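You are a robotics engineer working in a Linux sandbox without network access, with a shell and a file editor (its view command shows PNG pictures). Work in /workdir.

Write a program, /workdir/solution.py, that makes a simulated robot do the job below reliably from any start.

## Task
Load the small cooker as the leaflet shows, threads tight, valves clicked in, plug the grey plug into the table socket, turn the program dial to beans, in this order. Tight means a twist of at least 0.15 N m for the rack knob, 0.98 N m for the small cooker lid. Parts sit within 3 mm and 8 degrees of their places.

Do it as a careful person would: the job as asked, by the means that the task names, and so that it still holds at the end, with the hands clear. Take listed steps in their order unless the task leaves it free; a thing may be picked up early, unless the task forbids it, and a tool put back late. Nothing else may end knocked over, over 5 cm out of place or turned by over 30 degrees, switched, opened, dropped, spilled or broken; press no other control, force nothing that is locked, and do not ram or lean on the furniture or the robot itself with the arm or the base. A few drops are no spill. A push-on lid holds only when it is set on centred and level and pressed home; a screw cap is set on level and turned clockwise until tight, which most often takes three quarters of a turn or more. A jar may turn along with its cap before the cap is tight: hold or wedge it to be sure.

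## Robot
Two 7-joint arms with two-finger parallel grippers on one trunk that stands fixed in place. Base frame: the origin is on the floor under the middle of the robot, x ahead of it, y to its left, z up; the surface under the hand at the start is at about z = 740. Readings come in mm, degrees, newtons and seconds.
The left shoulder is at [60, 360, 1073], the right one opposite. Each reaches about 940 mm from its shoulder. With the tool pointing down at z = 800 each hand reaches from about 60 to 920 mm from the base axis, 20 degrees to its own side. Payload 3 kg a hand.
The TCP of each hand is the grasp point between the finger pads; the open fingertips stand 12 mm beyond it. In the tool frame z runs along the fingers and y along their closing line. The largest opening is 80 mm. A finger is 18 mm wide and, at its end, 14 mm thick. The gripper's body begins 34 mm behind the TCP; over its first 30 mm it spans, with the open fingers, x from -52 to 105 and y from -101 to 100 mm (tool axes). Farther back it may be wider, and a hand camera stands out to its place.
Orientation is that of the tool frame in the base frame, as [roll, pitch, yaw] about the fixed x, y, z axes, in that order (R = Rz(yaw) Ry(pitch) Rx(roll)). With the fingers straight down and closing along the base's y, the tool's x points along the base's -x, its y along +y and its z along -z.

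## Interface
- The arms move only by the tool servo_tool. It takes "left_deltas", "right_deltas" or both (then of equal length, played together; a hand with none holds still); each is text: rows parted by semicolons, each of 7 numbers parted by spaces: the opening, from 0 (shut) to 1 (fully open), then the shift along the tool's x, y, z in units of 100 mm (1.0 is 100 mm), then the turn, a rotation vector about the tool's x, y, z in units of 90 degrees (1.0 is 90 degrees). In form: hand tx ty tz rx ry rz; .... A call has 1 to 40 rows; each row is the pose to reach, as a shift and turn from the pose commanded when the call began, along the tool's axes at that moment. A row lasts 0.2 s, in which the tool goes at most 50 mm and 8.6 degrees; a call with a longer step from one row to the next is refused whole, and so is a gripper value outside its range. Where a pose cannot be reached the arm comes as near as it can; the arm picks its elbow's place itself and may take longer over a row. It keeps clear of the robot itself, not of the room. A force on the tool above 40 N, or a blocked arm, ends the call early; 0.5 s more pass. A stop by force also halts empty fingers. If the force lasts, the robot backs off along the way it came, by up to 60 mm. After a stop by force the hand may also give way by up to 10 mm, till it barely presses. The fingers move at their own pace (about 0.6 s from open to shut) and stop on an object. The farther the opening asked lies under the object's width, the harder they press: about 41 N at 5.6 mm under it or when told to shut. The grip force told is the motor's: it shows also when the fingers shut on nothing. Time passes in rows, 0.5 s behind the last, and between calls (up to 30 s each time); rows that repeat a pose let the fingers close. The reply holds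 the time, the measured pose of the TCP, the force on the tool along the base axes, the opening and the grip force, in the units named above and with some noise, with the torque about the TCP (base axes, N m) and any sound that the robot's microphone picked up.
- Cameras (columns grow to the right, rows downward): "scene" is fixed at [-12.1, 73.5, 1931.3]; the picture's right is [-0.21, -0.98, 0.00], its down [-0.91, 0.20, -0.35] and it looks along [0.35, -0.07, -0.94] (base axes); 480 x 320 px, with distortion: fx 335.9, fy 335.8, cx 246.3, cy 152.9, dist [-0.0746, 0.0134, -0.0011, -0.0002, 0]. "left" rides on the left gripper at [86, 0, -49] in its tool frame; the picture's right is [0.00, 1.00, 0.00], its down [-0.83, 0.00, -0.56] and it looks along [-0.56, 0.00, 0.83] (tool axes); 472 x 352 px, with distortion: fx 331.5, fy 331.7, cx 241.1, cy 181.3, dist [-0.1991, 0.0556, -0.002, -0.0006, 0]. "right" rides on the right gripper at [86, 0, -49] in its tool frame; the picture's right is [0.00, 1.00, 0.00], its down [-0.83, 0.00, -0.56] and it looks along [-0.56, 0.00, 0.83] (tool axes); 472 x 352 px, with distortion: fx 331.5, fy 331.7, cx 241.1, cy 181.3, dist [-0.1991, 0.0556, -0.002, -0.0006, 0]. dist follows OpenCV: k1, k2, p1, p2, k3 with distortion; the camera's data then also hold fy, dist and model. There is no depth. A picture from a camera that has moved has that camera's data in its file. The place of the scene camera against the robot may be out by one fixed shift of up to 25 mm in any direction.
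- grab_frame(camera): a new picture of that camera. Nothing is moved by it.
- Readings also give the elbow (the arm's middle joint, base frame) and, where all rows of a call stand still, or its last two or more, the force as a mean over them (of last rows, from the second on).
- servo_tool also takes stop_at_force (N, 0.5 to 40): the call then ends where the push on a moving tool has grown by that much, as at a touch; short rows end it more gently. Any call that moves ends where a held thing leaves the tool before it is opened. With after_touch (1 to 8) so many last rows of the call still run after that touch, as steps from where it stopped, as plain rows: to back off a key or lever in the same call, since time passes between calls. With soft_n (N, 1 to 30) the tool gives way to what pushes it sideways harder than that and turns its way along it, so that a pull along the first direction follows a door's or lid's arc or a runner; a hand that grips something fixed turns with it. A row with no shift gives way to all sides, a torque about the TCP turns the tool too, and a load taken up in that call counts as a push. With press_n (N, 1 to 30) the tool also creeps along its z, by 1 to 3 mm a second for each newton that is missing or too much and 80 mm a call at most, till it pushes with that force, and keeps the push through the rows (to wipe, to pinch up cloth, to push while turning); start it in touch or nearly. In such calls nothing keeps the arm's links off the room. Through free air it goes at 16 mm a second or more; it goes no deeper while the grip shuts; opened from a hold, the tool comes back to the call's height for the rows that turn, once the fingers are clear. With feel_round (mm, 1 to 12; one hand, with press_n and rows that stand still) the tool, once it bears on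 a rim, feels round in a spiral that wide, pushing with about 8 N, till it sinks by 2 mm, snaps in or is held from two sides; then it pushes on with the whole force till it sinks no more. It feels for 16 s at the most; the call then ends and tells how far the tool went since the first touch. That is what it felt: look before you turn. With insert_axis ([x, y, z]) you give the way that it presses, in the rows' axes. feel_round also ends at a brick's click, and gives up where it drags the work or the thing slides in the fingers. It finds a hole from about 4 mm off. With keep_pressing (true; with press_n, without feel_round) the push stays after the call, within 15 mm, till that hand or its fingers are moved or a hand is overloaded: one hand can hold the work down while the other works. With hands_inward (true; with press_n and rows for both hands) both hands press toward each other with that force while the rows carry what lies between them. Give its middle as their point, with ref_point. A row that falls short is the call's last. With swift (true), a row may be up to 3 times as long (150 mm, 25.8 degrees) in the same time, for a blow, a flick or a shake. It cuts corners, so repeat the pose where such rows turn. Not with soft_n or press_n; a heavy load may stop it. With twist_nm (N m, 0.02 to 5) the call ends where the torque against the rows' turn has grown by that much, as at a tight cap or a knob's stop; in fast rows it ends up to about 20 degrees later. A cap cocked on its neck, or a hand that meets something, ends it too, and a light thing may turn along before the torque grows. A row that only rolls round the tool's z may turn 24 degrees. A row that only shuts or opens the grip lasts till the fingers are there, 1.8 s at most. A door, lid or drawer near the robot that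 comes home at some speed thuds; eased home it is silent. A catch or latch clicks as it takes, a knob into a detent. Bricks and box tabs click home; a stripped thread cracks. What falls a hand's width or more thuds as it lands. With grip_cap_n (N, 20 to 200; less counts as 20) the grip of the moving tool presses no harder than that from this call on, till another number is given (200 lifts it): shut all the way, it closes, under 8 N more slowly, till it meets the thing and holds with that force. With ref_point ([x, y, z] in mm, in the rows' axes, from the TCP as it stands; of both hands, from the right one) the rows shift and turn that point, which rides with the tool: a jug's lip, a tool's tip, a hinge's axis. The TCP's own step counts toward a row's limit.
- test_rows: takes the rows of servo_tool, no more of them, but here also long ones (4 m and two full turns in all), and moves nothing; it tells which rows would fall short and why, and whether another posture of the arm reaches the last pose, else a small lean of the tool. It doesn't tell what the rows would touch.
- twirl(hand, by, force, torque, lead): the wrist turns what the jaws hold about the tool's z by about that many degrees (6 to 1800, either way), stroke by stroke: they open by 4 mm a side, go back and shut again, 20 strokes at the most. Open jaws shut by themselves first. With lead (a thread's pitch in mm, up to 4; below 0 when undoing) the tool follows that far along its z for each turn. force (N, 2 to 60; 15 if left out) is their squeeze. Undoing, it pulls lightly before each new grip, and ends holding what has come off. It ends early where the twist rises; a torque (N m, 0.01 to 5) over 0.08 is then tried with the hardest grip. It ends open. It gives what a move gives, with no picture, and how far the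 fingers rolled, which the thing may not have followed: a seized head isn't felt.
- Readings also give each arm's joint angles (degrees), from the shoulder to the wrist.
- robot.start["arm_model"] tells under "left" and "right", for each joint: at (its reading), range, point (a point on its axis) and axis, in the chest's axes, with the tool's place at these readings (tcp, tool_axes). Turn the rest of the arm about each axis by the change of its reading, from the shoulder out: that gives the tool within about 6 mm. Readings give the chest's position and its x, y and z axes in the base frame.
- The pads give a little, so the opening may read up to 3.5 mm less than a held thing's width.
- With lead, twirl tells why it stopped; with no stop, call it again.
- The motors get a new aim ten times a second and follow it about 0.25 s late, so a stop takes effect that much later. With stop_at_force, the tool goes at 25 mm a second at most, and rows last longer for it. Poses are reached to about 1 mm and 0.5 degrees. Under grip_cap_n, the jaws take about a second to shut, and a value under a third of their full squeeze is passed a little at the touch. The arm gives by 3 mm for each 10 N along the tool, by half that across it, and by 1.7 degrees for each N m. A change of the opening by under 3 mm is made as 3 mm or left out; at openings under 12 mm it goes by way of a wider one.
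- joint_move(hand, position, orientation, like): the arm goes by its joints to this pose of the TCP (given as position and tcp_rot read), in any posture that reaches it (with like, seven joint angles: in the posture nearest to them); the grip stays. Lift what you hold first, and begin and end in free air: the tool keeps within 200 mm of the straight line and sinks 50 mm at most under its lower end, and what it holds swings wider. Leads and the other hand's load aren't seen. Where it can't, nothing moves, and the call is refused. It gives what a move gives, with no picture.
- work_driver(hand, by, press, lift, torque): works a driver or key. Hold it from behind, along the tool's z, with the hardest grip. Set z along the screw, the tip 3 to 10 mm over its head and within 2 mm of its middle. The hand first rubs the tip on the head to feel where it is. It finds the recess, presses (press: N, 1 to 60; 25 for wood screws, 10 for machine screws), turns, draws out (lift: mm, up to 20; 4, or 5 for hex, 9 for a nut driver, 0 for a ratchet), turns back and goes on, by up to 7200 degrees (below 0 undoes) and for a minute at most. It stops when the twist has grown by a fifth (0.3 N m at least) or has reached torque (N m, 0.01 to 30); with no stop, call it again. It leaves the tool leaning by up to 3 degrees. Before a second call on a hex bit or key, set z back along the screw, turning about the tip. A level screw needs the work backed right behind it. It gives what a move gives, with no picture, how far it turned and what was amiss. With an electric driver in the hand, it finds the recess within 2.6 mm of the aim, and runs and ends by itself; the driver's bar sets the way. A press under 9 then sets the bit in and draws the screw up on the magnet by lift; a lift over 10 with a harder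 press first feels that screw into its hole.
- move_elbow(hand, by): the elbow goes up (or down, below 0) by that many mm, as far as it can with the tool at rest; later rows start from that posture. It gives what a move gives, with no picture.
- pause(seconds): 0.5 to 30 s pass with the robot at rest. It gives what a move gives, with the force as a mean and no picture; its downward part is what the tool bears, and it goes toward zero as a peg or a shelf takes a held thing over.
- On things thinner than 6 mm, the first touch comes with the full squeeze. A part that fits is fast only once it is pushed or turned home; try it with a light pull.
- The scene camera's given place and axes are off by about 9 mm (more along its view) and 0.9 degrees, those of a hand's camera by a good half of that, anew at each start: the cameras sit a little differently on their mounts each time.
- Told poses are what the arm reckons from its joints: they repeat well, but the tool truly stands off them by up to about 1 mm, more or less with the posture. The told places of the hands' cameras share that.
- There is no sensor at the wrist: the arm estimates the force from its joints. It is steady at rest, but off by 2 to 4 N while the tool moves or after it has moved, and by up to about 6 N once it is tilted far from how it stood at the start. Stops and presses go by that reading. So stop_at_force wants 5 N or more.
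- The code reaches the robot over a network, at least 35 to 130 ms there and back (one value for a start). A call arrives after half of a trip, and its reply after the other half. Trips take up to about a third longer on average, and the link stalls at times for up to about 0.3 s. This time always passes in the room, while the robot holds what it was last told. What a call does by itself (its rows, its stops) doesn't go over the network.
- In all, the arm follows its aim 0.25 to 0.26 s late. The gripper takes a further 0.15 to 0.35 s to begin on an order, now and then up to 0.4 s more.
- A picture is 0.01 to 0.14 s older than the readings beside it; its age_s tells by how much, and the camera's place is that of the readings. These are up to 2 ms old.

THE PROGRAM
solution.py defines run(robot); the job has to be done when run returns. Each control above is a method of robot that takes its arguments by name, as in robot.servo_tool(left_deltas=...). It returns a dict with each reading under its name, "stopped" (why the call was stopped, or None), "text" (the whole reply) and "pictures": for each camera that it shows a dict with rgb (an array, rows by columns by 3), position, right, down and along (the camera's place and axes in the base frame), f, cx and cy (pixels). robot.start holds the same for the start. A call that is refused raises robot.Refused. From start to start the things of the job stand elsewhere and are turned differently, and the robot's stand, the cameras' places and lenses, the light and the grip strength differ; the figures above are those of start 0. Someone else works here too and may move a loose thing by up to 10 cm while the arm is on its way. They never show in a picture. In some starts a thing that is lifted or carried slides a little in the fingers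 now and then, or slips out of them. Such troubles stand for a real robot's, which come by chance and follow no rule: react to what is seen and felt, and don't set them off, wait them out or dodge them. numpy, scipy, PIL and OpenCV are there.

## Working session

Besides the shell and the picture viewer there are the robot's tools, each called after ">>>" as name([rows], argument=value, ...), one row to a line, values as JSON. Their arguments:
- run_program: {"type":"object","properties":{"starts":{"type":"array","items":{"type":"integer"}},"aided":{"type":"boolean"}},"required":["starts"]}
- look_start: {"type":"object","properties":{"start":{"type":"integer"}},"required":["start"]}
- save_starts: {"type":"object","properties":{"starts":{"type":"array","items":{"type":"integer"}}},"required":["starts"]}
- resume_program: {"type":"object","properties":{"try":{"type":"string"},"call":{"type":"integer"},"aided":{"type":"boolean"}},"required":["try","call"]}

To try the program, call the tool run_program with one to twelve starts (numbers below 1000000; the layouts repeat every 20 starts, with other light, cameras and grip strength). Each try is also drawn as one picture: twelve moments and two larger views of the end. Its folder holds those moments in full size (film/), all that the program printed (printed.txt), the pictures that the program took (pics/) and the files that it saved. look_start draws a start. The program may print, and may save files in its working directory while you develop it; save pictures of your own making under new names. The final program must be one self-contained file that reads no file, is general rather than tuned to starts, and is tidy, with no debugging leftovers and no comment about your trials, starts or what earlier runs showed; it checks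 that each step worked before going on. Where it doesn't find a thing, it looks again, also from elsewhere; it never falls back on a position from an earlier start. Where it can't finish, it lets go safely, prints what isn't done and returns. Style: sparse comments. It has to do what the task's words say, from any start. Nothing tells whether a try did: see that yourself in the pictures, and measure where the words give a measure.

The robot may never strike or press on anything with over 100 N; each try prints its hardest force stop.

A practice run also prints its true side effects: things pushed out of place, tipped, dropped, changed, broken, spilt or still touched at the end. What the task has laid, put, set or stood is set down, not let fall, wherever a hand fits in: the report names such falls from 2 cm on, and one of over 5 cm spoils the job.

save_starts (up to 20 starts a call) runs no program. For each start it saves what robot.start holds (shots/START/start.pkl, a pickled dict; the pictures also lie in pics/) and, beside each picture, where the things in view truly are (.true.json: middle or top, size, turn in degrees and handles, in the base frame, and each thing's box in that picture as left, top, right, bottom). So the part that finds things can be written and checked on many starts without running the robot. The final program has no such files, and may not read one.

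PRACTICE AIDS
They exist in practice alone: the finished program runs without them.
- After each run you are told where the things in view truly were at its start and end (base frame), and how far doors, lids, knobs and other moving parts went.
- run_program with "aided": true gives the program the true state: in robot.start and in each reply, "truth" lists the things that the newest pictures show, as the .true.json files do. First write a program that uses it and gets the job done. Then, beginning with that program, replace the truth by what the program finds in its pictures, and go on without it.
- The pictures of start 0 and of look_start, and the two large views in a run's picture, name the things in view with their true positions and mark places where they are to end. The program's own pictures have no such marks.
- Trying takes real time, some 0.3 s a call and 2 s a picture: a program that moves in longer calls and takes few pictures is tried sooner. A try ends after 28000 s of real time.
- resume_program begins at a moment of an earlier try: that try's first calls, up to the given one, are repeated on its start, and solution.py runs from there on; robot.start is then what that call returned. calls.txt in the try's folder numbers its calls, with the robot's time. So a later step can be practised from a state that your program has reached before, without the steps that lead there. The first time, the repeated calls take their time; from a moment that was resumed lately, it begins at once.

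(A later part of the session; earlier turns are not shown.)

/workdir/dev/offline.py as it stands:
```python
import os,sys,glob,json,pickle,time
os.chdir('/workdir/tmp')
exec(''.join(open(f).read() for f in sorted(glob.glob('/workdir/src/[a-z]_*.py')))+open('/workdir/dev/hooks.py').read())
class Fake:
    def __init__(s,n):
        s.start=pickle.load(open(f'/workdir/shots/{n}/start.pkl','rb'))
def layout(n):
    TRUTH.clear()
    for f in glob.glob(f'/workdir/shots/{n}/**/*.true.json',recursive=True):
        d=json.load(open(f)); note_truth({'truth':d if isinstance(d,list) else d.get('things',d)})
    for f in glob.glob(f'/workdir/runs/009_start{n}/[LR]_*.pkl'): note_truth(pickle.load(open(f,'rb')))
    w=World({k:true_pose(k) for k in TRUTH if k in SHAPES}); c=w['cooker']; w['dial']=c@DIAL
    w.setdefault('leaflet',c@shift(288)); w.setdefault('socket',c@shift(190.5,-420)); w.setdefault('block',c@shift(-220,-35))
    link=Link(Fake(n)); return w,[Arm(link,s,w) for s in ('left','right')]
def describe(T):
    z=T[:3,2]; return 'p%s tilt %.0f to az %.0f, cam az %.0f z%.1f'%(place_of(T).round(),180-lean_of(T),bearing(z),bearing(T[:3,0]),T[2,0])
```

```bash
cd /workdir && ls src dev && wc -l src/*.py && cat src/a_geometry.py src/b_arm.py
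```

```text
dev:
build.sh
crop.py
e1.py
e2.py
e3.py
e4.py
e5.py
e6.py
e7.py
e8.py
fit0.py
hooks.py
kin.py
kin2.py
lg.sh
lib0.py
lib1.py
mont.py
offline.py
s1.py
t1.py
t10.py
t11.py
t12.py
t13.py
t2.py
t3.py
t4.py
t5.py
t6.py
t7.py
t8.py
t9.py
v1.py
v2.py
v3.py
v4.py
v5.py
v6.py
v7.py
v8.py
v9.py
vis0.py
vlib.py
x1.py
x2.py

src:
a_geometry.py
b_arm.py
c_models.py
c_picture.py
c_sight.py
c_watch.py
d_plan.py
e_job.py
  268 src/a_geometry.py
  292 src/b_arm.py
  141 src/c_models.py
  193 src/c_picture.py
  178 src/c_sight.py
  141 src/c_watch.py
  166 src/d_plan.py
  400 src/e_job.py
 1779 total
"""Loads the small cooker as its leaflet shows, plugs it in and sets its dial to beans.

Lengths are in mm and angles in degrees. A pose is a 4 x 4 matrix in the base frame. A part's own frame has
its origin in the middle of its foot and z pointing up when the part stands as it does in the cooker.
"""
import itertools

import cv2
import numpy as np
from scipy.spatial import ConvexHull
from scipy.spatial.transform import Rotation

TABLE = 740.0
CRUISE = TABLE + 160  # no loose thing on the table reaches this high


class Failed(Exception):
    """A step did not work."""


class Dropped(Failed):
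    """The hand has lost its load."""


class Blocked(Failed):
    """The hand has met something where the way was thought to be free."""


def vec(*values):
    return np.array(values, float)


UP, DOWN = vec(0, 0, 1), vec(0, 0, -1)


def norm(v):
    return np.linalg.norm(v, axis=-1)


def unit(v):
    return v / (norm(v)[..., None] + 1e-12)


def wrap(angle):
    return (angle + 180) % 360 - 180


def bearing(v):
    return np.degrees(np.arctan2(v[..., 1], v[..., 0]))


def shift(x=0.0, y=0.0, z=0.0):
    T = np.eye(4)
    T[:3, 3] = x, y, z
    return T


def turn(x=0.0, y=0.0, z=0.0):
    T = np.eye(4)
    T[:3, :3] = Rotation.from_rotvec([x, y, z], degrees=True).as_matrix()
    return T


def inverse(T):
    return np.linalg.inv(T)


def place_of(T):
    return T[:3, 3].copy()


def rotvec_of(T):
    return Rotation.from_matrix(T[:3, :3]).as_rotvec(degrees=True)


def lean_of(T):
    return np.degrees(np.arccos(np.clip(T[2, 2], -1, 1)))


def carry(T, points):
    return points @ T[:3, :3].T + T[:3, 3]


def put_at(T, place):
    return shift(*(place - place_of(T))) @ T


def apart(A, B):
    """The distance between two poses, with 2 mm for each degree."""
    return norm(place_of(A) - place_of(B)) + 2 * norm(rotvec_of(inverse(A) @ B))


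def about(frame, move, T):
    return frame @ move @ inverse(frame) @ T


def pointing(yaw=0.0, pitch=0.0):
    """Fingers down and the camera on the -x side, the fingers then swung towards +x by pitch, all turned by yaw."""
    return turn(z=yaw) @ turn(y=180 - pitch)


def heading_change(A, B):
    q = Rotation.from_matrix(B[:3, :3] @ A[:3, :3].T).as_quat()
    return wrap(2 * np.degrees(np.arctan2(q[2], q[3])))


def between(A, B, step, angle, spin=0):
    """Poses after A up to B in even steps; spin adds whole turns about the upright."""
    yaw = heading_change(A, B)
    swing = rotvec_of(turn(z=-yaw) @ B @ inverse(A))
    yaw += 360 * spin
    way = place_of(B) - place_of(A)
    count = int(max(1, np.ceil(norm(way) / step), np.ceil(np.hypot(yaw, norm(swing)) / angle)))
    return [put_at(turn(z=yaw * f) @ turn(*swing * f) @ A, place_of(A) + way * f)
            for f in np.arange(1, count + 1) / count]


def crossing(start, way, half):
    """The fractions of way, between 0 and 1, at which a stretch enters and leaves the span from -half to half."""
    way = np.where(np.abs(way) < 1e-9, 1e-9, way)
    a, b = (-half - start) / way, (half - start) / way
    return np.maximum(np.minimum(a, b), 0), np.minimum(np.maximum(a, b), 1)


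class Box:
    def __init__(self, x, y, z, frame=np.eye(4)):
        low, high = np.array([x, y, z], float).T
        self.frame, self.half = frame @ shift(*(low + high) / 2), (high - low) / 2
        self.radius = norm(self.half)

    def distance(self, local):
        d = np.abs(local) - self.half
        return norm(np.maximum(d, 0)) + np.minimum(d.max(-1), 0)

    def skin(self, pitch):
        axes = [np.linspace(-h, h, int(np.ceil(2 * h / pitch)) + 1) for h in self.half]
        grid = np.stack(np.meshgrid(*axes), -1).reshape(-1, 3)
        return carry(self.frame, grid[self.distance(grid) > -1e-6])

    def hides(self, start, way):
        """Whether the stretches from start along way, in the solid's own frame, pass through it."""
        first, last = crossing(start, way, np.maximum(self.half - 2.5, .1))
        return first.max(-1) < last.min(-1)


class Tube:
    def __init__(self, outer, z, inner=None, frame=np.eye(4)):
        self.frame, self.outer, self.inner = frame @ shift(z=sum(z) / 2), outer, inner
        self.half = (z[1] - z[0]) / 2
        self.radius = np.hypot(outer, self.half)

    def distance(self, local):
        r = np.hypot(local[..., 0], local[..., 1])
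        across = r - self.outer if self.inner is None else np.maximum(r - self.outer, self.inner - r)
        along = np.abs(local[..., 2]) - self.half
        return np.hypot(np.maximum(across, 0), np.maximum(along, 0)) + np.minimum(np.maximum(across, along), 0)

    def skin(self, pitch):
        a = np.linspace(0, 2 * np.pi, max(8, int(2 * np.pi * self.outer / pitch)), endpoint=False)
        heights = np.linspace(-self.half, self.half, int(np.ceil(2 * self.half / pitch)) + 1)
        return carry(self.frame, np.vstack([np.c_[self.outer * np.cos(a), self.outer * np.sin(a), 0 * a + z]
                                            for z in heights]))

    def hides(self, start, way):
        first, last = crossing(start[:, 2], way[:, 2], self.half - 1.5)
        start, way = start[:, :2], way[:, :2]
        closest = np.clip(-(start * way).sum(1) / ((way * way).sum(1) + 1e-9), first, last)
        least, *ends = (norm(start + way * t[:, None]) for t in (closest, first, last))
        return (first < last) & (least < self.outer - 2.5) & (np.maximum(*ends) > (self.inner or -3) + 2.5)


def both(half):
    return -half, half


# Places on the cooker (panel towards -x), on the lid (handle along x) and on the socket (face towards -x).
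RIM = 185.0
CUP_HOLDER = turn(z=-62) @ shift(133.9, -.2, 134) @ turn(z=90)
SPOON_HOLDER = turn(z=118) @ shift(134.2, .3, 129.6)
DIAL = shift(-118.5, 0, 87)
FLOAT_SEAT = shift(-40.8, 55.5, 56.5)
STEAM_PIN = shift(35.3, 57, 59.8)
LID_HANDLE = shift(0, -11.8, 81.5)
LEAFLET = shift(-99, 0, 160) @ turn(y=36)

SHAPES = {
    'robot': [Tube(80, (0, 420), None, shift(60, y, TABLE)) for y in both(360)],
    'cooker': [Tube(115, (0, RIM), 93), Tube(100, (0, 60)), Box((-121, -100), both(54), (40, 162)),
               Box((110, 139), both(29), (166, 183), turn(z=65)), Box((110, 139), both(29), (166, 183), turn(z=-115)),
               Box((-25, 6), both(29), (-45, 0), SPOON_HOLDER), Box(both(24), (-16, 25), (-28, 0), CUP_HOLDER)],
    'dial': [Tube(19, (0, 23), None, turn(y=-90))],
    'leaflet': [Box((-97, 100), both(230), (145, 159)), Box((-88, 100), both(223), (0, 145)),
                Box((100, 200), both(900), (0, 900)),
                Box((0, 90), both(213), (0, 332), LEAFLET)],
    'socket': [Box((0, 10), both(43), (4, 89)), Box((10, 54), both(46), (0, 93))],
    'block': [Box(both(18), both(18), (0, 16))],
    'pot': [Tube(93, (0, 140), 90), Tube(100, (137, 140), 90)],
    'rack': [Tube(71, (0, 17)), Tube(6, (0, 100)), Tube(3, (100, 112))],
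    'bean pan': [Tube(82, (0, 42), 79), Tube(82, (0, 26)), Tube(13, (0, 42))],
    'rice pan': [Tube(82, (0, 42), 79), Tube(82, (0, 26)), Tube(13, (0, 42))],
    'knob': [Tube(15, (0, 22))],
    'lid': [Tube(115, (0, 28)), Tube(103, (0, 40)), Tube(88, (0, 47)), Box(both(72), both(11), (-40, 11), LID_HANDLE),
            Tube(11, (-12, 0), None, FLOAT_SEAT), Tube(4, (-15, 0), None, STEAM_PIN)],
    'steam valve': [Tube(13.5, (0, 24))],
    'float valve': [Tube(3.5, (0, 10)), Tube(7, (10, 24))],
    'drip cup': [Box(both(20), both(12), (0, 42))],
    'spoon': [Box(both(2), both(25), (0, 66)), Box(both(7), both(9), (66, 170))],
    'plug': [Box((-27, 0), both(13.5), (0, 24)), Box((0, 21), both(7), (2, 19)), Box((-42, -27), both(6), (6, 18))],
}

HAND = np.vstack([solid.skin(pitch) for solid, pitch in [
    (Box(both(18), both(93), (-40, -34)), 12), (Box(both(22), both(101), (-70, -43)), 14),
    (Box(both(31), both(101), (-100, -80)), 20), (Box(both(30), both(90), (-145, -107)), 22),
    (Box((72, 104), both(14), (-84, -49)), 14), (Box((30, 88), both(15), (-100, -72)), 20),
    (Box((-52, -27), both(15), (-82, -47)), 13), (Tube(46, (-280, -107)), 25)]])
FINGER = np.vstack([Box(both(9), (0, 14), (-8, 12)).skin(7), Box(both(10), (3, 20), (-18, -12)).skin(9),
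                    Box(both(11), (5, 26), (-34, -22)).skin(11)])


def hand_points(gap):
    finger = FINGER + vec(0, gap / 2, 0)
    return np.vstack([HAND, finger, finger * vec(1, -1, 1)])


def part_points(name):
    return np.vstack([solid.skin(max(6, solid.radius / 6)) for solid in SHAPES[name]])


def hidden(solids, points, eye):
    result, sight = np.zeros(len(points), bool), eye - points
    rays = unit(sight)
    for T, solid in solids:
        frame = T @ solid.frame
        towards = eye - frame[:3, 3]
        if len(points) and towards @ towards - (rays @ towards).max() ** 2 < solid.radius ** 2:
            result |= solid.hides((points - frame[:3, 3]) @ frame[:3, :3], sight @ frame[:3, :3])
    return result


class World(dict):
    """The poses of the things found so far, by name."""

    def room(self, points, skip=(), floor=0.0, far=60.0):
        """The least distance, up to far, from each set of points to the things and to the table less floor."""
        least = np.minimum(points[..., 2].min(-1) - TABLE + floor, far)
        low, high = points.min(-2), points.max(-2)
        for name, T in self.items():
            for solid in SHAPES[name] if name not in skip else ():
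                frame = T @ solid.frame
                middle = frame[:3, 3]
                near = norm(np.clip(middle, low, high) - middle) - solid.radius < least
                if near.any():
                    local = (points[near] - middle) @ frame[:3, :3]
                    least[near] = np.minimum(least[near], solid.distance(local).min(-1))
        return least

    def without(self, *names):
        return World({name: T for name, T in self.items() if name not in names})

    def hides(self, points, eye):
        """Which of the points cannot be seen from eye for the things in the way."""
        return hidden([(T, solid) for name, T in self.items() for solid in SHAPES[name]], points, eye)

    def room_at(self, poses, points, skip=(), floor=0.0):
        poses = np.array(poses)
        chunks = np.array_split(poses, len(poses) // 200 + 1)
        return np.concatenate([self.room(points @ c[:, :3, :3].transpose(0, 2, 1) + c[:, None, :3, 3], skip, floor)
                               for c in chunks])


class Chain:
    """The kinematics of one arm, for many postures at once."""

    def __init__(self, model, chest, chest_axes):
        axes = np.array(chest_axes, float).T
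        self.zero = np.array(model['at'], float)
        self.low, self.high = np.array(model['range'], float).T
        self.points = np.array(model['point']) @ axes.T + chest
        self.axes = unit(np.array(model['axis']) @ axes.T)
        self.cross = np.array([np.cross(np.eye(3), a) for a in self.axes])
        self.tcp = axes @ model['tcp'] + chest
        self.tool = Rotation.from_matrix(axes @ np.array(model['tool_axes']).T).as_matrix()

    def forward(self, q):
        angles = np.radians(q - self.zero)[..., None, None]
        R, t = np.tile(np.eye(3), (len(q), 1, 1)), np.zeros((len(q), 3))
        points, axes = [], []
        for i, K in enumerate(self.cross):
            points.append(R @ self.points[i] + t)
            axes.append(R @ self.axes[i])
            R = R @ (np.eye(3) + np.sin(angles[:, i]) * K + (1 - np.cos(angles[:, i])) * (K @ K))
            t = points[-1] - R @ self.points[i]
        return R @ self.tcp + t, R @ self.tool, np.stack(points, 1), np.stack(axes, 1)

    def solve(self, goals, q, rounds):
        for _ in range(rounds):
            place, R, points, axes = self.forward(q)
            off = Rotation.from_matrix(goals[..., :3, :3] @ R.transpose(0, 2, 1)).as_rotvec()
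            error = np.hstack([goals[..., :3, 3] - place, 300 * off])
            miss = norm(error)
            if miss.max() < 1:
                break
            J = np.concatenate([np.cross(axes, place[:, None] - points), 300 * axes], 2).transpose(0, 2, 1)
            error *= np.minimum(1, 150 / (miss + 1e-9))[:, None]
            free = np.ones_like(q)
            for _ in range(2):
                Jf = J * free[:, None]
                pull = np.linalg.solve(Jf @ Jf.transpose(0, 2, 1) + 300 * np.eye(6), error[..., None])
                step = np.degrees((Jf * pull).sum(1))
                free *= ~((q <= self.low) & (step < 0) | (q >= self.high) & (step > 0))
            q = np.clip(q + step, self.low, self.high)
        return q, miss

    def seeds(self, goals):
        """A few postures to start from for each goal, elbow up."""
        heading = bearing(goals[:, :3, 3] - self.points[0]) * np.sign(self.axes[0, 2])
        middle = (self.low[6] + self.high[6]) / 2
        kinds = [(0, 0, 0, 110, 0, 70, middle + roll) for roll in (-110, 0, 110)]
        kinds += [(-35 * side, 25, 30 * side, 110, -70 * side * flip, 90, middle + roll)
                  for side in (-1, 1) for flip in (-1, 1) for roll in (-80, 80)]
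        kinds += [(55 * side, -20, -75 * side, 150, -50 * side, 50, middle + roll) for side in (-1, 1) for roll in (-80, 80)]
        q = np.tile(np.array(kinds, float), (len(goals), 1, 1))
        q[..., 0] += heading[:, None]
        return q

    def strain(self, q, world):
        """How awkward the postures are: near a joint's end, stretched out, or with a link near a thing."""
        margin = np.minimum(q - self.low, self.high - q)
        _, _, points, axes = self.forward(q)
        elbow, wrist = points[:, 3], points[:, 5]
        links = [wrist + axes[:, 5] * s for s in (-60, 0, 60)] + [wrist + (elbow - wrist) * f for f in (.3, .6, 1)]
        room = world.room(np.stack(links, 1), far=130) - 70
        return (((20 / (margin + .5)) ** 2).clip(0, 200).sum(1) + 1000 * (margin[:, 3] < 3)
                + (np.maximum(0, 65 - margin[:, [0, 2]]) ** 2).sum(1) / 200 + (np.maximum(0, 50 - q[:, 3]) / 8) ** 2
                + (np.maximum(0, 40 - room) / 10) ** 3 + np.maximum(0, 1200 - elbow[:, 2]) / 100)

    def track(self, q, paths, world):
        """The worst strain met when each posture follows its own row of poses."""
        worst = np.zeros(len(q))
        for i in range(paths.shape[-3]):
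            q, miss = self.solve(paths[..., i, :, :], q, 7)
            worst = np.maximum(worst, self.strain(q, world) + 1000 * (miss > 3))
        return worst

    def best_postures(self, paths, world):
        """For each row of poses, the best posture to begin it in and the strain of following it."""
        seeds = self.seeds(paths[:, 0])
        paths = np.repeat(paths, seeds.shape[1], 0)
        q, miss = self.solve(paths[:, 0], seeds.reshape(-1, 7), 22)
        strain, found = np.full(len(q), 1e4), miss < 3
        if found.any():
            strain[found] = self.track(q[found], paths[found], world)
        strain = strain.reshape(seeds.shape[:2])
        return q.reshape(seeds.shape)[np.arange(len(seeds)), strain.argmin(1)], strain.min(1)


def stations(poses, step=130, angle=30):
    return [poses[0]] + [T for A, B in zip(poses, poses[1:]) for T in between(A, B, step, angle)]


def padded(paths):
    longest = max(map(len, paths))
    return np.array([path + path[-1:] * (longest - len(path)) for path in paths])


def whole_turns(A, B):
    """The whole turns about the upright that a wrist might add on its way from A to B."""
    return [spin for spin in (0, -1, 1) if abs(heading_change(A, B) + 360 * spin) < 310]


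def raised(T, height):
    return shift(z=height) @ T


def backed(T, distance):
    return T @ shift(z=-distance)


def clicked(reply):
    heard = [line for line in reply['text'].split('\n') if line.startswith('heard')]
    return any(word in line for line in heard for word in ('snap', 'click'))


class Link:
    """The robot and its latest readings."""

    def __init__(self, robot):
        self.robot, self.readings, self.clicks = robot, dict(robot.start), 0

    def call(self, control, **arguments):
        try:
            reply = getattr(self.robot, control)(**arguments)
        except self.robot.Refused as refusal:
            raise Failed('%s was refused: %s' % (control, refusal))
        self.readings.update(reply)
        self.clicks += clicked(reply)
        return reply


class Arm:
    def __init__(self, link, side, world):
        self.link, self.side, self.world = link, side, world
        self.sign = 1 if side == 'left' else -1
        start = link.readings
        self.chain = Chain(start['arm_model'][side], vec(*start['chest position']), start['chest axes'])
        self.opening = 80
        self.partner = self.load = self.in_hand = self.width = self.trail = None

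    def reading(self, name):
        return np.array(self.link.readings['%s_%s' % (self.side, name)], float)

    @property
    def pose(self):
        T = shift(*self.reading('position'))
        T[:3, :3] = Rotation.from_euler('xyz', self.reading('tcp_rot'), degrees=True).as_matrix()
        return T

    @property
    def gap(self):
        return float(self.reading('finger_gap'))

    @property
    def load_pose(self):
        return self.pose @ self.in_hand

    def rows(self, poses):
        back, opening = inverse(self.pose), np.clip(self.opening / 80, 0, 1)
        rows = [[opening, *place_of(back @ T) / 100, *rotvec_of(back @ T) / 90] for T in poses]
        return {self.side + '_deltas': ';'.join(' '.join('%.5f' % v for v in row) for row in rows)}

    def play(self, poses, **options):
        while True:
            rows, poses = poses[:40], poses[40:]
            reply = self.link.call('servo_tool', **self.rows(rows), **options)
            if self.load and self.opening == 0 and ('left the tool' in reply['text'] or self.gap < self.width - 2):
                raise Dropped('the %s slipped out of the hand' % self.load)
            if reply['stopped'] or not poses or self.off(rows[-1]) > 20:
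                return reply
            poses = between(self.pose, poses[0], 45, 8) + poses[1:]

    def line(self, goal, step=30, angle=7, **options):
        return self.play(between(self.pose, goal, step, angle) + [goal], **options)

    def off(self, goal):
        return apart(self.pose, goal)

    def go(self, goal, step=30):
        reply = self.line(goal, step)
        if not reply['stopped'] and self.off(goal) > 2:
            reply = self.line(goal, step)
        if reply['stopped'] or self.off(goal) > 5:
            raise Failed('the %s hand did not get there (%s)' % (self.side, reply['stopped'] or 'out of reach'))

    def touch(self, way, force=7, step=3):
        """Moves by up to way; tells whether it met something."""
        return bool(self.line(shift(*way) @ self.pose, step, stop_at_force=force)['stopped'])

    def jaws(self, opening, **options):
        self.opening = opening
        return self.play([self.pose] * 3, **options)

    def feel(self, way, force, width):
        """Feels round for the opening ahead and presses into it."""
        self.play([self.pose] * 5, press_n=force, feel_round=width, insert_axis=(way @ self.pose[:3, :3]).tolist())

    def press(self, way, force, rows=8):
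        self.play([self.pose] * rows, press_n=force, insert_axis=(way @ self.pose[:3, :3]).tolist())

    def short_of(self, goal, way):
        return (place_of(goal) - place_of(self.pose)) @ way

    def points(self):
        points = hand_points(max(self.gap, self.opening))
        return np.vstack([points, carry(self.in_hand, part_points(self.load))]) if self.load else points

    def routes(self, goal):
        """The ways to goal that keep clear of the things, lowest first: up, across and down."""
        ends, points = (self.pose, goal), self.points()
        rooms = np.minimum(self.world.room_at(ends, points, floor=15), 12) - 3
        lowest = min(T[2, 3] for T in ends)
        if norm((ends[0] - goal)[:2, 3]) > 150:
            lowest = max(lowest, *(CRUISE + T[2, 3] - carry(T, points)[:, 2].min() for T in ends))
        for height, spin in itertools.product(np.arange(lowest, max(lowest + 1, 1300), 40), whole_turns(*ends)):
            A, B = (raised(T, max(0, height - T[2, 3])) for T in ends)
            rows = between(ends[0], A, 45, 8) + between(A, B, 45, 8, spin) + between(B, goal, 45, 8)
            fine = np.array(stations([ends[0]] + rows, 23, 8))
            needed = [room + np.maximum(0, norm((fine - T)[:, :2, 3]) - 10) / 3 for room, T in zip(rooms, ends)]
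            if (self.world.room_at(fine, points, floor=15) >= np.minimum(np.min(needed, 0), 25)).all():
                yield rows

    def reaches(self, poses):
        """Whether the robot reckons that the arm can follow the poses from its present posture."""
        poses = [poses[i] for i in np.unique(np.linspace(0, len(poses) - 1, 40).round().astype(int))]
        try:
            return 'fall short' not in self.link.call('test_rows', **self.rows(poses))['text']
        except Failed:
            return False

    def follow(self, goal, onward, limit=1000):
        """Takes the easiest route to goal that leaves the arm able to go on; tells whether there was one."""
        routes = list(itertools.islice(self.routes(goal), 6))
        if not routes:
            return False
        paths = padded([rows[1::2] + onward for rows in routes])
        strain = self.chain.track(np.tile(self.reading('joint angles'), (len(paths), 1)), paths, self.world)
        for i in np.argsort(strain + [.1 * len(rows) for rows in routes])[:4]:
            if strain[i] < limit and self.reaches(routes[i] + onward):
                reply = self.play(routes[i] + [goal])
                if reply['stopped']:
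                    raise Blocked('the %s hand was stopped on its way (%s)' % (self.side, reply['stopped']))
                if 2 < self.off(goal) < 20:
                    self.line(goal)
                return self.off(goal) < 5
        return False

    def travel(self, goal, then=()):
        """Goes to goal through free air, in a posture that can go on to the poses then; tells whether it could."""
        onward = stations([goal, *then])
        best = 1000 if self.load else self.chain.best_postures(np.array([onward]), self.world)[1][0]
        if self.follow(goal, onward, min(best + 12, 1000)):
            return True
        if self.load not in ('pot', 'bean pan', 'rice pan') and self.rise():
            for high in self.high_poses(goal):
                if self.refold(stations([high, raised(goal, high[2, 3] - goal[2, 3]), goal])[:-1] + onward) \
                        and self.follow(goal, onward):
                    return True
        return self.follow(goal, onward, 2000)

    def high_poses(self, T):
        x, y, z = place_of(T)
        inward = vec(500, y / 2 + 120 * self.sign, 1190)
        return [put_at(T, vec(np.clip(x, 380, 520), y, max(z, 1190))), put_at(T, inward),
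                shift(*inward) @ pointing(bearing(T[:3, 1]) - 90)]

    def rise(self):
        return self.pose[2, 3] > 1185 and self.pose[0, 3] < 530 \
            or any(self.follow(high, [high], 2000) for high in self.high_poses(self.pose))

    def refold(self, path):
        """Goes by the joints to the start of the path, in the posture that suits it best."""
        like, strain = self.chain.best_postures(np.array([path]), self.world)
        if strain[0] >= 1000:
            return False
        try:
            reply = self.link.call(
                'joint_move', hand=self.side, position=place_of(path[0]).tolist(), like=like[0].tolist(),
                orientation=Rotation.from_matrix(path[0][:3, :3]).as_euler('xyz', degrees=True).tolist())
        except Failed:
            return False
        if reply['stopped']:
            raise Blocked('the %s hand was stopped on its way (%s)' % (self.side, reply['stopped']))
        return True

    def bring(self, goal, then=()):
        if not self.travel(goal, then):
            raise Failed('the %s hand found no way there' % self.side)

    def park(self):
        if self.pose[1, 3] * self.sign < 540 or self.pose[2, 3] < 1100:
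            self.bring(shift(400, 600 * self.sign, 1150) @ pointing(35 * self.sign))
```

```bash
cd /workdir && cat src/d_plan.py dev/t9.py
```

```text
class Grip:
    """A way to hold a part: the tool's pose in the part's frame, the opening before it and the width held."""

    def __init__(self, tool, opening, width, cost=0.0):
        self.tool, self.opening, self.width, self.cost = tool, opening, width, cost


def upright(height, opening, width, pitches=(0,), yaws=(0,)):
    return [Grip(shift(z=height + max(0, abs(pitch) - 35) * .3) @ pointing(yaw, pitch), opening, width, abs(pitch) / 10)
            for yaw in yaws for pitch in pitches]


def lying(length, opening, width):
    """Grips on a part that lies with its x up, leaning so that they also serve once it stands."""
    return [Grip(shift(9.3, 0, length) @ pointing(yaw, pitch), opening, width, cost)
            for yaw, pitch, cost in [(180, 55, 0), (180, 65, 2), (0, -62, 0), (0, -70, 2)]]


def from_above(length, opening, width, yaws, cost=0.0):
    """Grips on a part that lies with its x up and is to stay so."""
    return [Grip(shift(-7, 0, length) @ turn(y=90) @ turn(z=yaw) @ shift(-4 * np.sign(pitch), 0, 14.5 + abs(pitch) / 18)
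                 @ pointing(0, pitch), opening, width, cost + abs(pitch) / 15) for yaw in yaws for pitch in (0, 25, -20, -35)]


LEANS = (0, 15, -15, 28, -30, -45, -55)
GRIPS = {
    'pot': [Grip(shift(0, 92, 127) @ pointing(yaw), 40, 3.5) for yaw in (0, 180)],
    'rack': upright(105, 50, 11, yaws=range(0, 120, 20)),
    'bean pan': upright(45.5, 55, 25),
    'rice pan': upright(45.5, 55, 25),
    'knob': upright(17, 50, 29),
    'lid': [Grip(LID_HANDLE @ shift(z=3) @ pointing(yaw), 55, 17.5) for yaw in (0, 180)],
    'steam valve': upright(18, 48, 26, LEANS),
    'float valve': lying(22, 32, 12),
    'drip cup': upright(40, 58, 39.5, (0, 20, -20, 30, -30, 40, -40), (90, -90)),
    'spoon': lying(105, 36, 17),
    'plug': [Grip(shift(-16, 0, 18) @ pointing(yaw, pitch), 48, 26, cost)
             for yaw, pitch, cost in [(180, -35, 0), (0, 25, 3)]],
}
# Grips that only have to move a part across the table.
LOOSE_GRIPS = {
    'rack': upright(103, 50, 11, (0, 25, -25), range(0, 120, 30)),
    'bean pan': upright(45.5, 55, 25, (0, 15, -15, -28)),
    'rice pan': upright(45.5, 55, 25, (0, 15, -15, -28)),
    'knob': upright(17, 50, 29, LEANS),
    'lid': [Grip(LID_HANDLE @ shift(z=3) @ pointing(yaw, pitch), 55, 17.5, abs(pitch) / 10)
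            for yaw in (0, 180) for pitch in (0, 20, -20)],
    'steam valve': GRIPS['steam valve'],
    'float valve': from_above(17, 32, 12, (0, 180)) + from_above(12, 42, 22.5, (90, -90), 6),
    'drip cup': upright(34, 58, 39.5, (0, 25, -25, -45), (90, -90)) + upright(34, 42, 23, (0, 25, -25, -45), (0, 180)),
    'spoon': from_above(92, 36, 17, (0, 180)),
}
ROUND = [turn(z=a) for a in range(0, 360, 15)]
SYMMETRY = {'lid': [turn()], 'plug': [turn()], 'drip cup': [turn(), turn(z=180)], 'spoon': [turn(), turn(z=180)],
            'rack': [turn(), turn(z=120), turn(z=240)]}


def spins(name, T):
    """The poses in which the part looks as it does in T; one that lies keeps its x up."""
    return [T @ S for S in SYMMETRY.get(name, ROUND)] if lean_of(T) < 45 else [T]


def aligned(name, T, like):
    """T turned about the part's own axis, as far as the part's symmetry allows, to be nearest to like."""
    if name in SYMMETRY or lean_of(T) > 45:
        return min(spins(name, T), key=lambda other: norm(rotvec_of(inverse(like) @ other)))
    return T @ turn(z=bearing((inverse(T) @ like)[:3, 0]))


def hover_of(name):
    return 120 if MODELS[name].size > 60 else 70


class Errand:
    """Where a part may go and how it may be held, with the lift and the twist that the hand needs there."""

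    def __init__(self, name, goals, grips, lift=50, twist=0):
        self.name, self.goals, self.grips, self.lift, self.twist = name, goals, grips, lift, twist


class Plan:
    """The arm and grip for an errand, with the tool's poses where it takes and leaves the part."""

    def __init__(self, cost, arm, grip, take, leave):
        self.cost, self.arm, self.grip, self.take, self.leave = cost, arm, grip, take, leave
        self.path = None

    def paths(self, errand):
        height = max(self.take[2, 3] + 70, self.leave[2, 3] + errand.lift)
        lifted, over = (raised(T, height - T[2, 3]) for T in (self.take, self.leave))
        first = stations([backed(self.take, hover_of(errand.name)), self.take, lifted])
        last = stations([over, self.leave, self.leave @ turn(z=errand.twist)])[1:]
        return [first + between(lifted, over, 130, 30, spin) + last for spin in whole_turns(lifted, over)]


def tool_costs(world, arm, name, poses, gap, way):
    """What it costs to bring the tool to each of the poses from way(pose)."""
    points = hand_points(gap)
    room = np.minimum(world.room_at(poses, points, [name], floor=15),
                      world.room_at([way(T, 30) for T in poses], points, [name]))
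    across = np.maximum(0, [-arm.sign * T[1, 3] for T in poses])
    cost = (np.maximum(0, 14 - room) / 5) ** 2 + 1000 * (room < 1) + across / 40
    free = np.flatnonzero(cost < 1000)
    if len(free):
        cost[free] += arm.chain.best_postures(np.array([[way(poses[i], 70), poses[i]] for i in free]), world)[1]
    return cost


def make_plan(world, arms, errand, shunned=()):
    """The cheapest way to run the errand, or None; it keeps away from the grips of plans that went wrong."""
    name, plans = errand.name, []
    for arm, grip in itertools.product(arms, errand.grips):
        takes, leaves = ([T @ grip.tool for T in poses] for poses in (spins(name, world[name]), errand.goals))
        cost = tool_costs(world, arm, name, takes, grip.opening, backed)
        cost += [25 * sum(bad.arm is arm and apart(bad.take, T) < 45 for bad in shunned) for T in takes]
        if cost.min() < 1000:
            cost = cost[:, None] + tool_costs(world, arm, name, leaves, grip.width + 10, raised) + grip.cost
            cost += np.array([[abs(heading_change(A, B)) for B in leaves] for A in takes]) / 90
            for i, j in zip(*np.unravel_index(np.argsort(cost, None)[:4], cost.shape)):
                plans.append(Plan(cost[i, j], arm, grip, takes[i], leaves[j]))
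    plans = sorted((plan for plan in plans if plan.cost < 1000), key=lambda plan: plan.cost)
    rated = []
    for arm in arms:
        options = [(plan, path) for plan in [own for own in plans if own.arm is arm][:10] for path in plan.paths(errand)]
        if options:
            strains = arm.chain.best_postures(padded([path for _, path in options]), world)[1]
            rated += [(plan.cost + strain + len(path) / 8, plan, path) for (plan, path), strain in zip(options, strains)]
    cost, plan, path = min(rated, key=lambda option: option[0], default=(1000, None, None))
    if cost < 1000:
        plan.cost, plan.path = cost, path
        return plan


def free_spots(world, outline, name):
    """Poses for the part on open stretches of the table that are easy to reach, the best first."""
    cooker, size = place_of(world['cooker']), MODELS[name].size
    places = table_grid(30).reshape(-1, 3)
    off_cord = (places[:, 0] < cooker[0] - size) | (places[:, 1] > cooker[1] + 200)
    places = places[(inland(outline, places) > size + 30) & off_cord]
    room = world.room(places[:, None] + np.outer((10, 60, 120, 180), UP), [name], floor=1000, far=250) - size
    reach = np.hypot(places[:, 0] - 60, np.abs(places[:, 1]) - 360)
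    merit = np.minimum(room, 110) - norm(places - place_of(world[name])) / 12 - np.abs(reach - 480) / 4 \
        - np.maximum(0, np.abs(places[:, 1]) - 400) / 3
    spots = distinct([(m, shift(*place)) for m, place, r in zip(merit, places, room) if r > 25], 6, 80)
    rest = {'float valve': on_side(6.5, 12), 'spoon': on_side(6.7, 85)}.get(name, np.eye(4))
    yaws = {'float valve': (0, 90, -90, 180), 'spoon': (0, -45, 45), 'drip cup': (0, 90), 'lid': (-54, 36, 126, -144)}
    return [spot @ turn(z=yaw) @ rest for _, spot in spots for yaw in yaws.get(name, (0,))]


def way_out(world, arm):
    """Rows that lift the load, first sliding it aside if something hangs over it."""
    start, points = arm.pose, arm.points()
    ways = [[start, raised(start, 60)], [start, backed(start, 60)]]
    for distance, heading in itertools.product((10, 20, 35), range(0, 360, 30)):
        aside = shift(*carry(turn(z=heading), vec(distance, 0, 2))) @ start
        ways.append([aside, raised(aside, 60)])
    begun = min(2, world.room_at([start], points, floor=1000)[0] - 2.5)

    def worth(way):
        slide, rise = (world.room_at(between(A, B, 8, 8), points, floor=1000).min() for A, B in zip([start] + way, way))
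        return min(rise, 9) - norm(place_of(way[0]) - place_of(start)) / 8 - 100 * (slide < begun)

    first, second = ways[0] if worth(ways[0]) >= 9 else max(ways, key=worth)
    return between(start, first, 8, 8) + [first] + between(first, second, 15, 8) + [second]
exec(open('/workdir/dev/offline.py').read())
for n in map(int,sys.argv[1:]):
    w,arms=layout(n); w['robot']=np.eye(4); c=w['cooker']; C=place_of(c); costs=[]; t0=time.time()
    outline=np.array([[-1,0,C[0]-310],[1,0,-C[0]-387],[0,1,-C[1]-592],[0,-1,C[1]-592]])
    lid=c@shift(z=186)@turn(z=-90); notes=[]
    goals={'pot':(c@shift(z=72),126),'rack':(c@shift(z=63)@turn(z=34),150),'bean pan':(c@shift(z=123),84),'rice pan':(c@shift(z=123),84),'knob':(c@shift(z=163),18),'lid':(lid@turn(z=36),22),'steam valve':(lid@STEAM_PIN@shift(z=-12),18),'float valve':(lid@FLOAT_SEAT@shift(z=-10),16),'drip cup':(c@CUP_HOLDER@shift(z=-20),28),'spoon':(c@SPOON_HOLDER@shift(z=-45),53),'plug':(w['socket']@shift(-3,0,35),26)}
    class H(Handler):
        def __init__(s): s.world,s.arms,s.done,s.shunned=w,arms,[],[]; s.sight=s; s.outline=outline
        def move_aside(s,name,p): notes.append('     aside %s %s c%.0f %s -> %s'%(name,p.arm.side,p.cost,describe(p.take),place_of(p.leave).round())); w[name]=p.leave@inverse(p.grip.tool)
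    h=H()
    for name,(g,entry) in goals.items():
        if name not in w: costs.append('?'); continue
        e=Errand(name,spins(name,g),GRIPS[name],entry+25,62*(name=='lid'))
        for _ in range(4):
            p=make_plan(w,arms,e)
            if p and p.cost<=40: break
            notes.append('   %s %s: %s'%(name,(place_of(w[name])-C)[:2].round(),p and '%s c%.1f  %s'%(p.arm.side,p.cost,describe(p.take))))
            if not h.make_room(e,p): notes.append('     NO ROOM'); break
        costs.append('%s%.0f'%(p.arm.side[0],p.cost) if p else 'NONE'); h.done.append(name)
        w[name]=lid if name=='lid' else g if name not in ('pot','rack','bean pan','rice pan') else c@shift(z=SEATED[name])
    print('start',n,C[:2],*costs,'%.0fs'%(time.time()-t0)); print(*notes,sep='\n',end='\n' if notes else '',flush=True)
```

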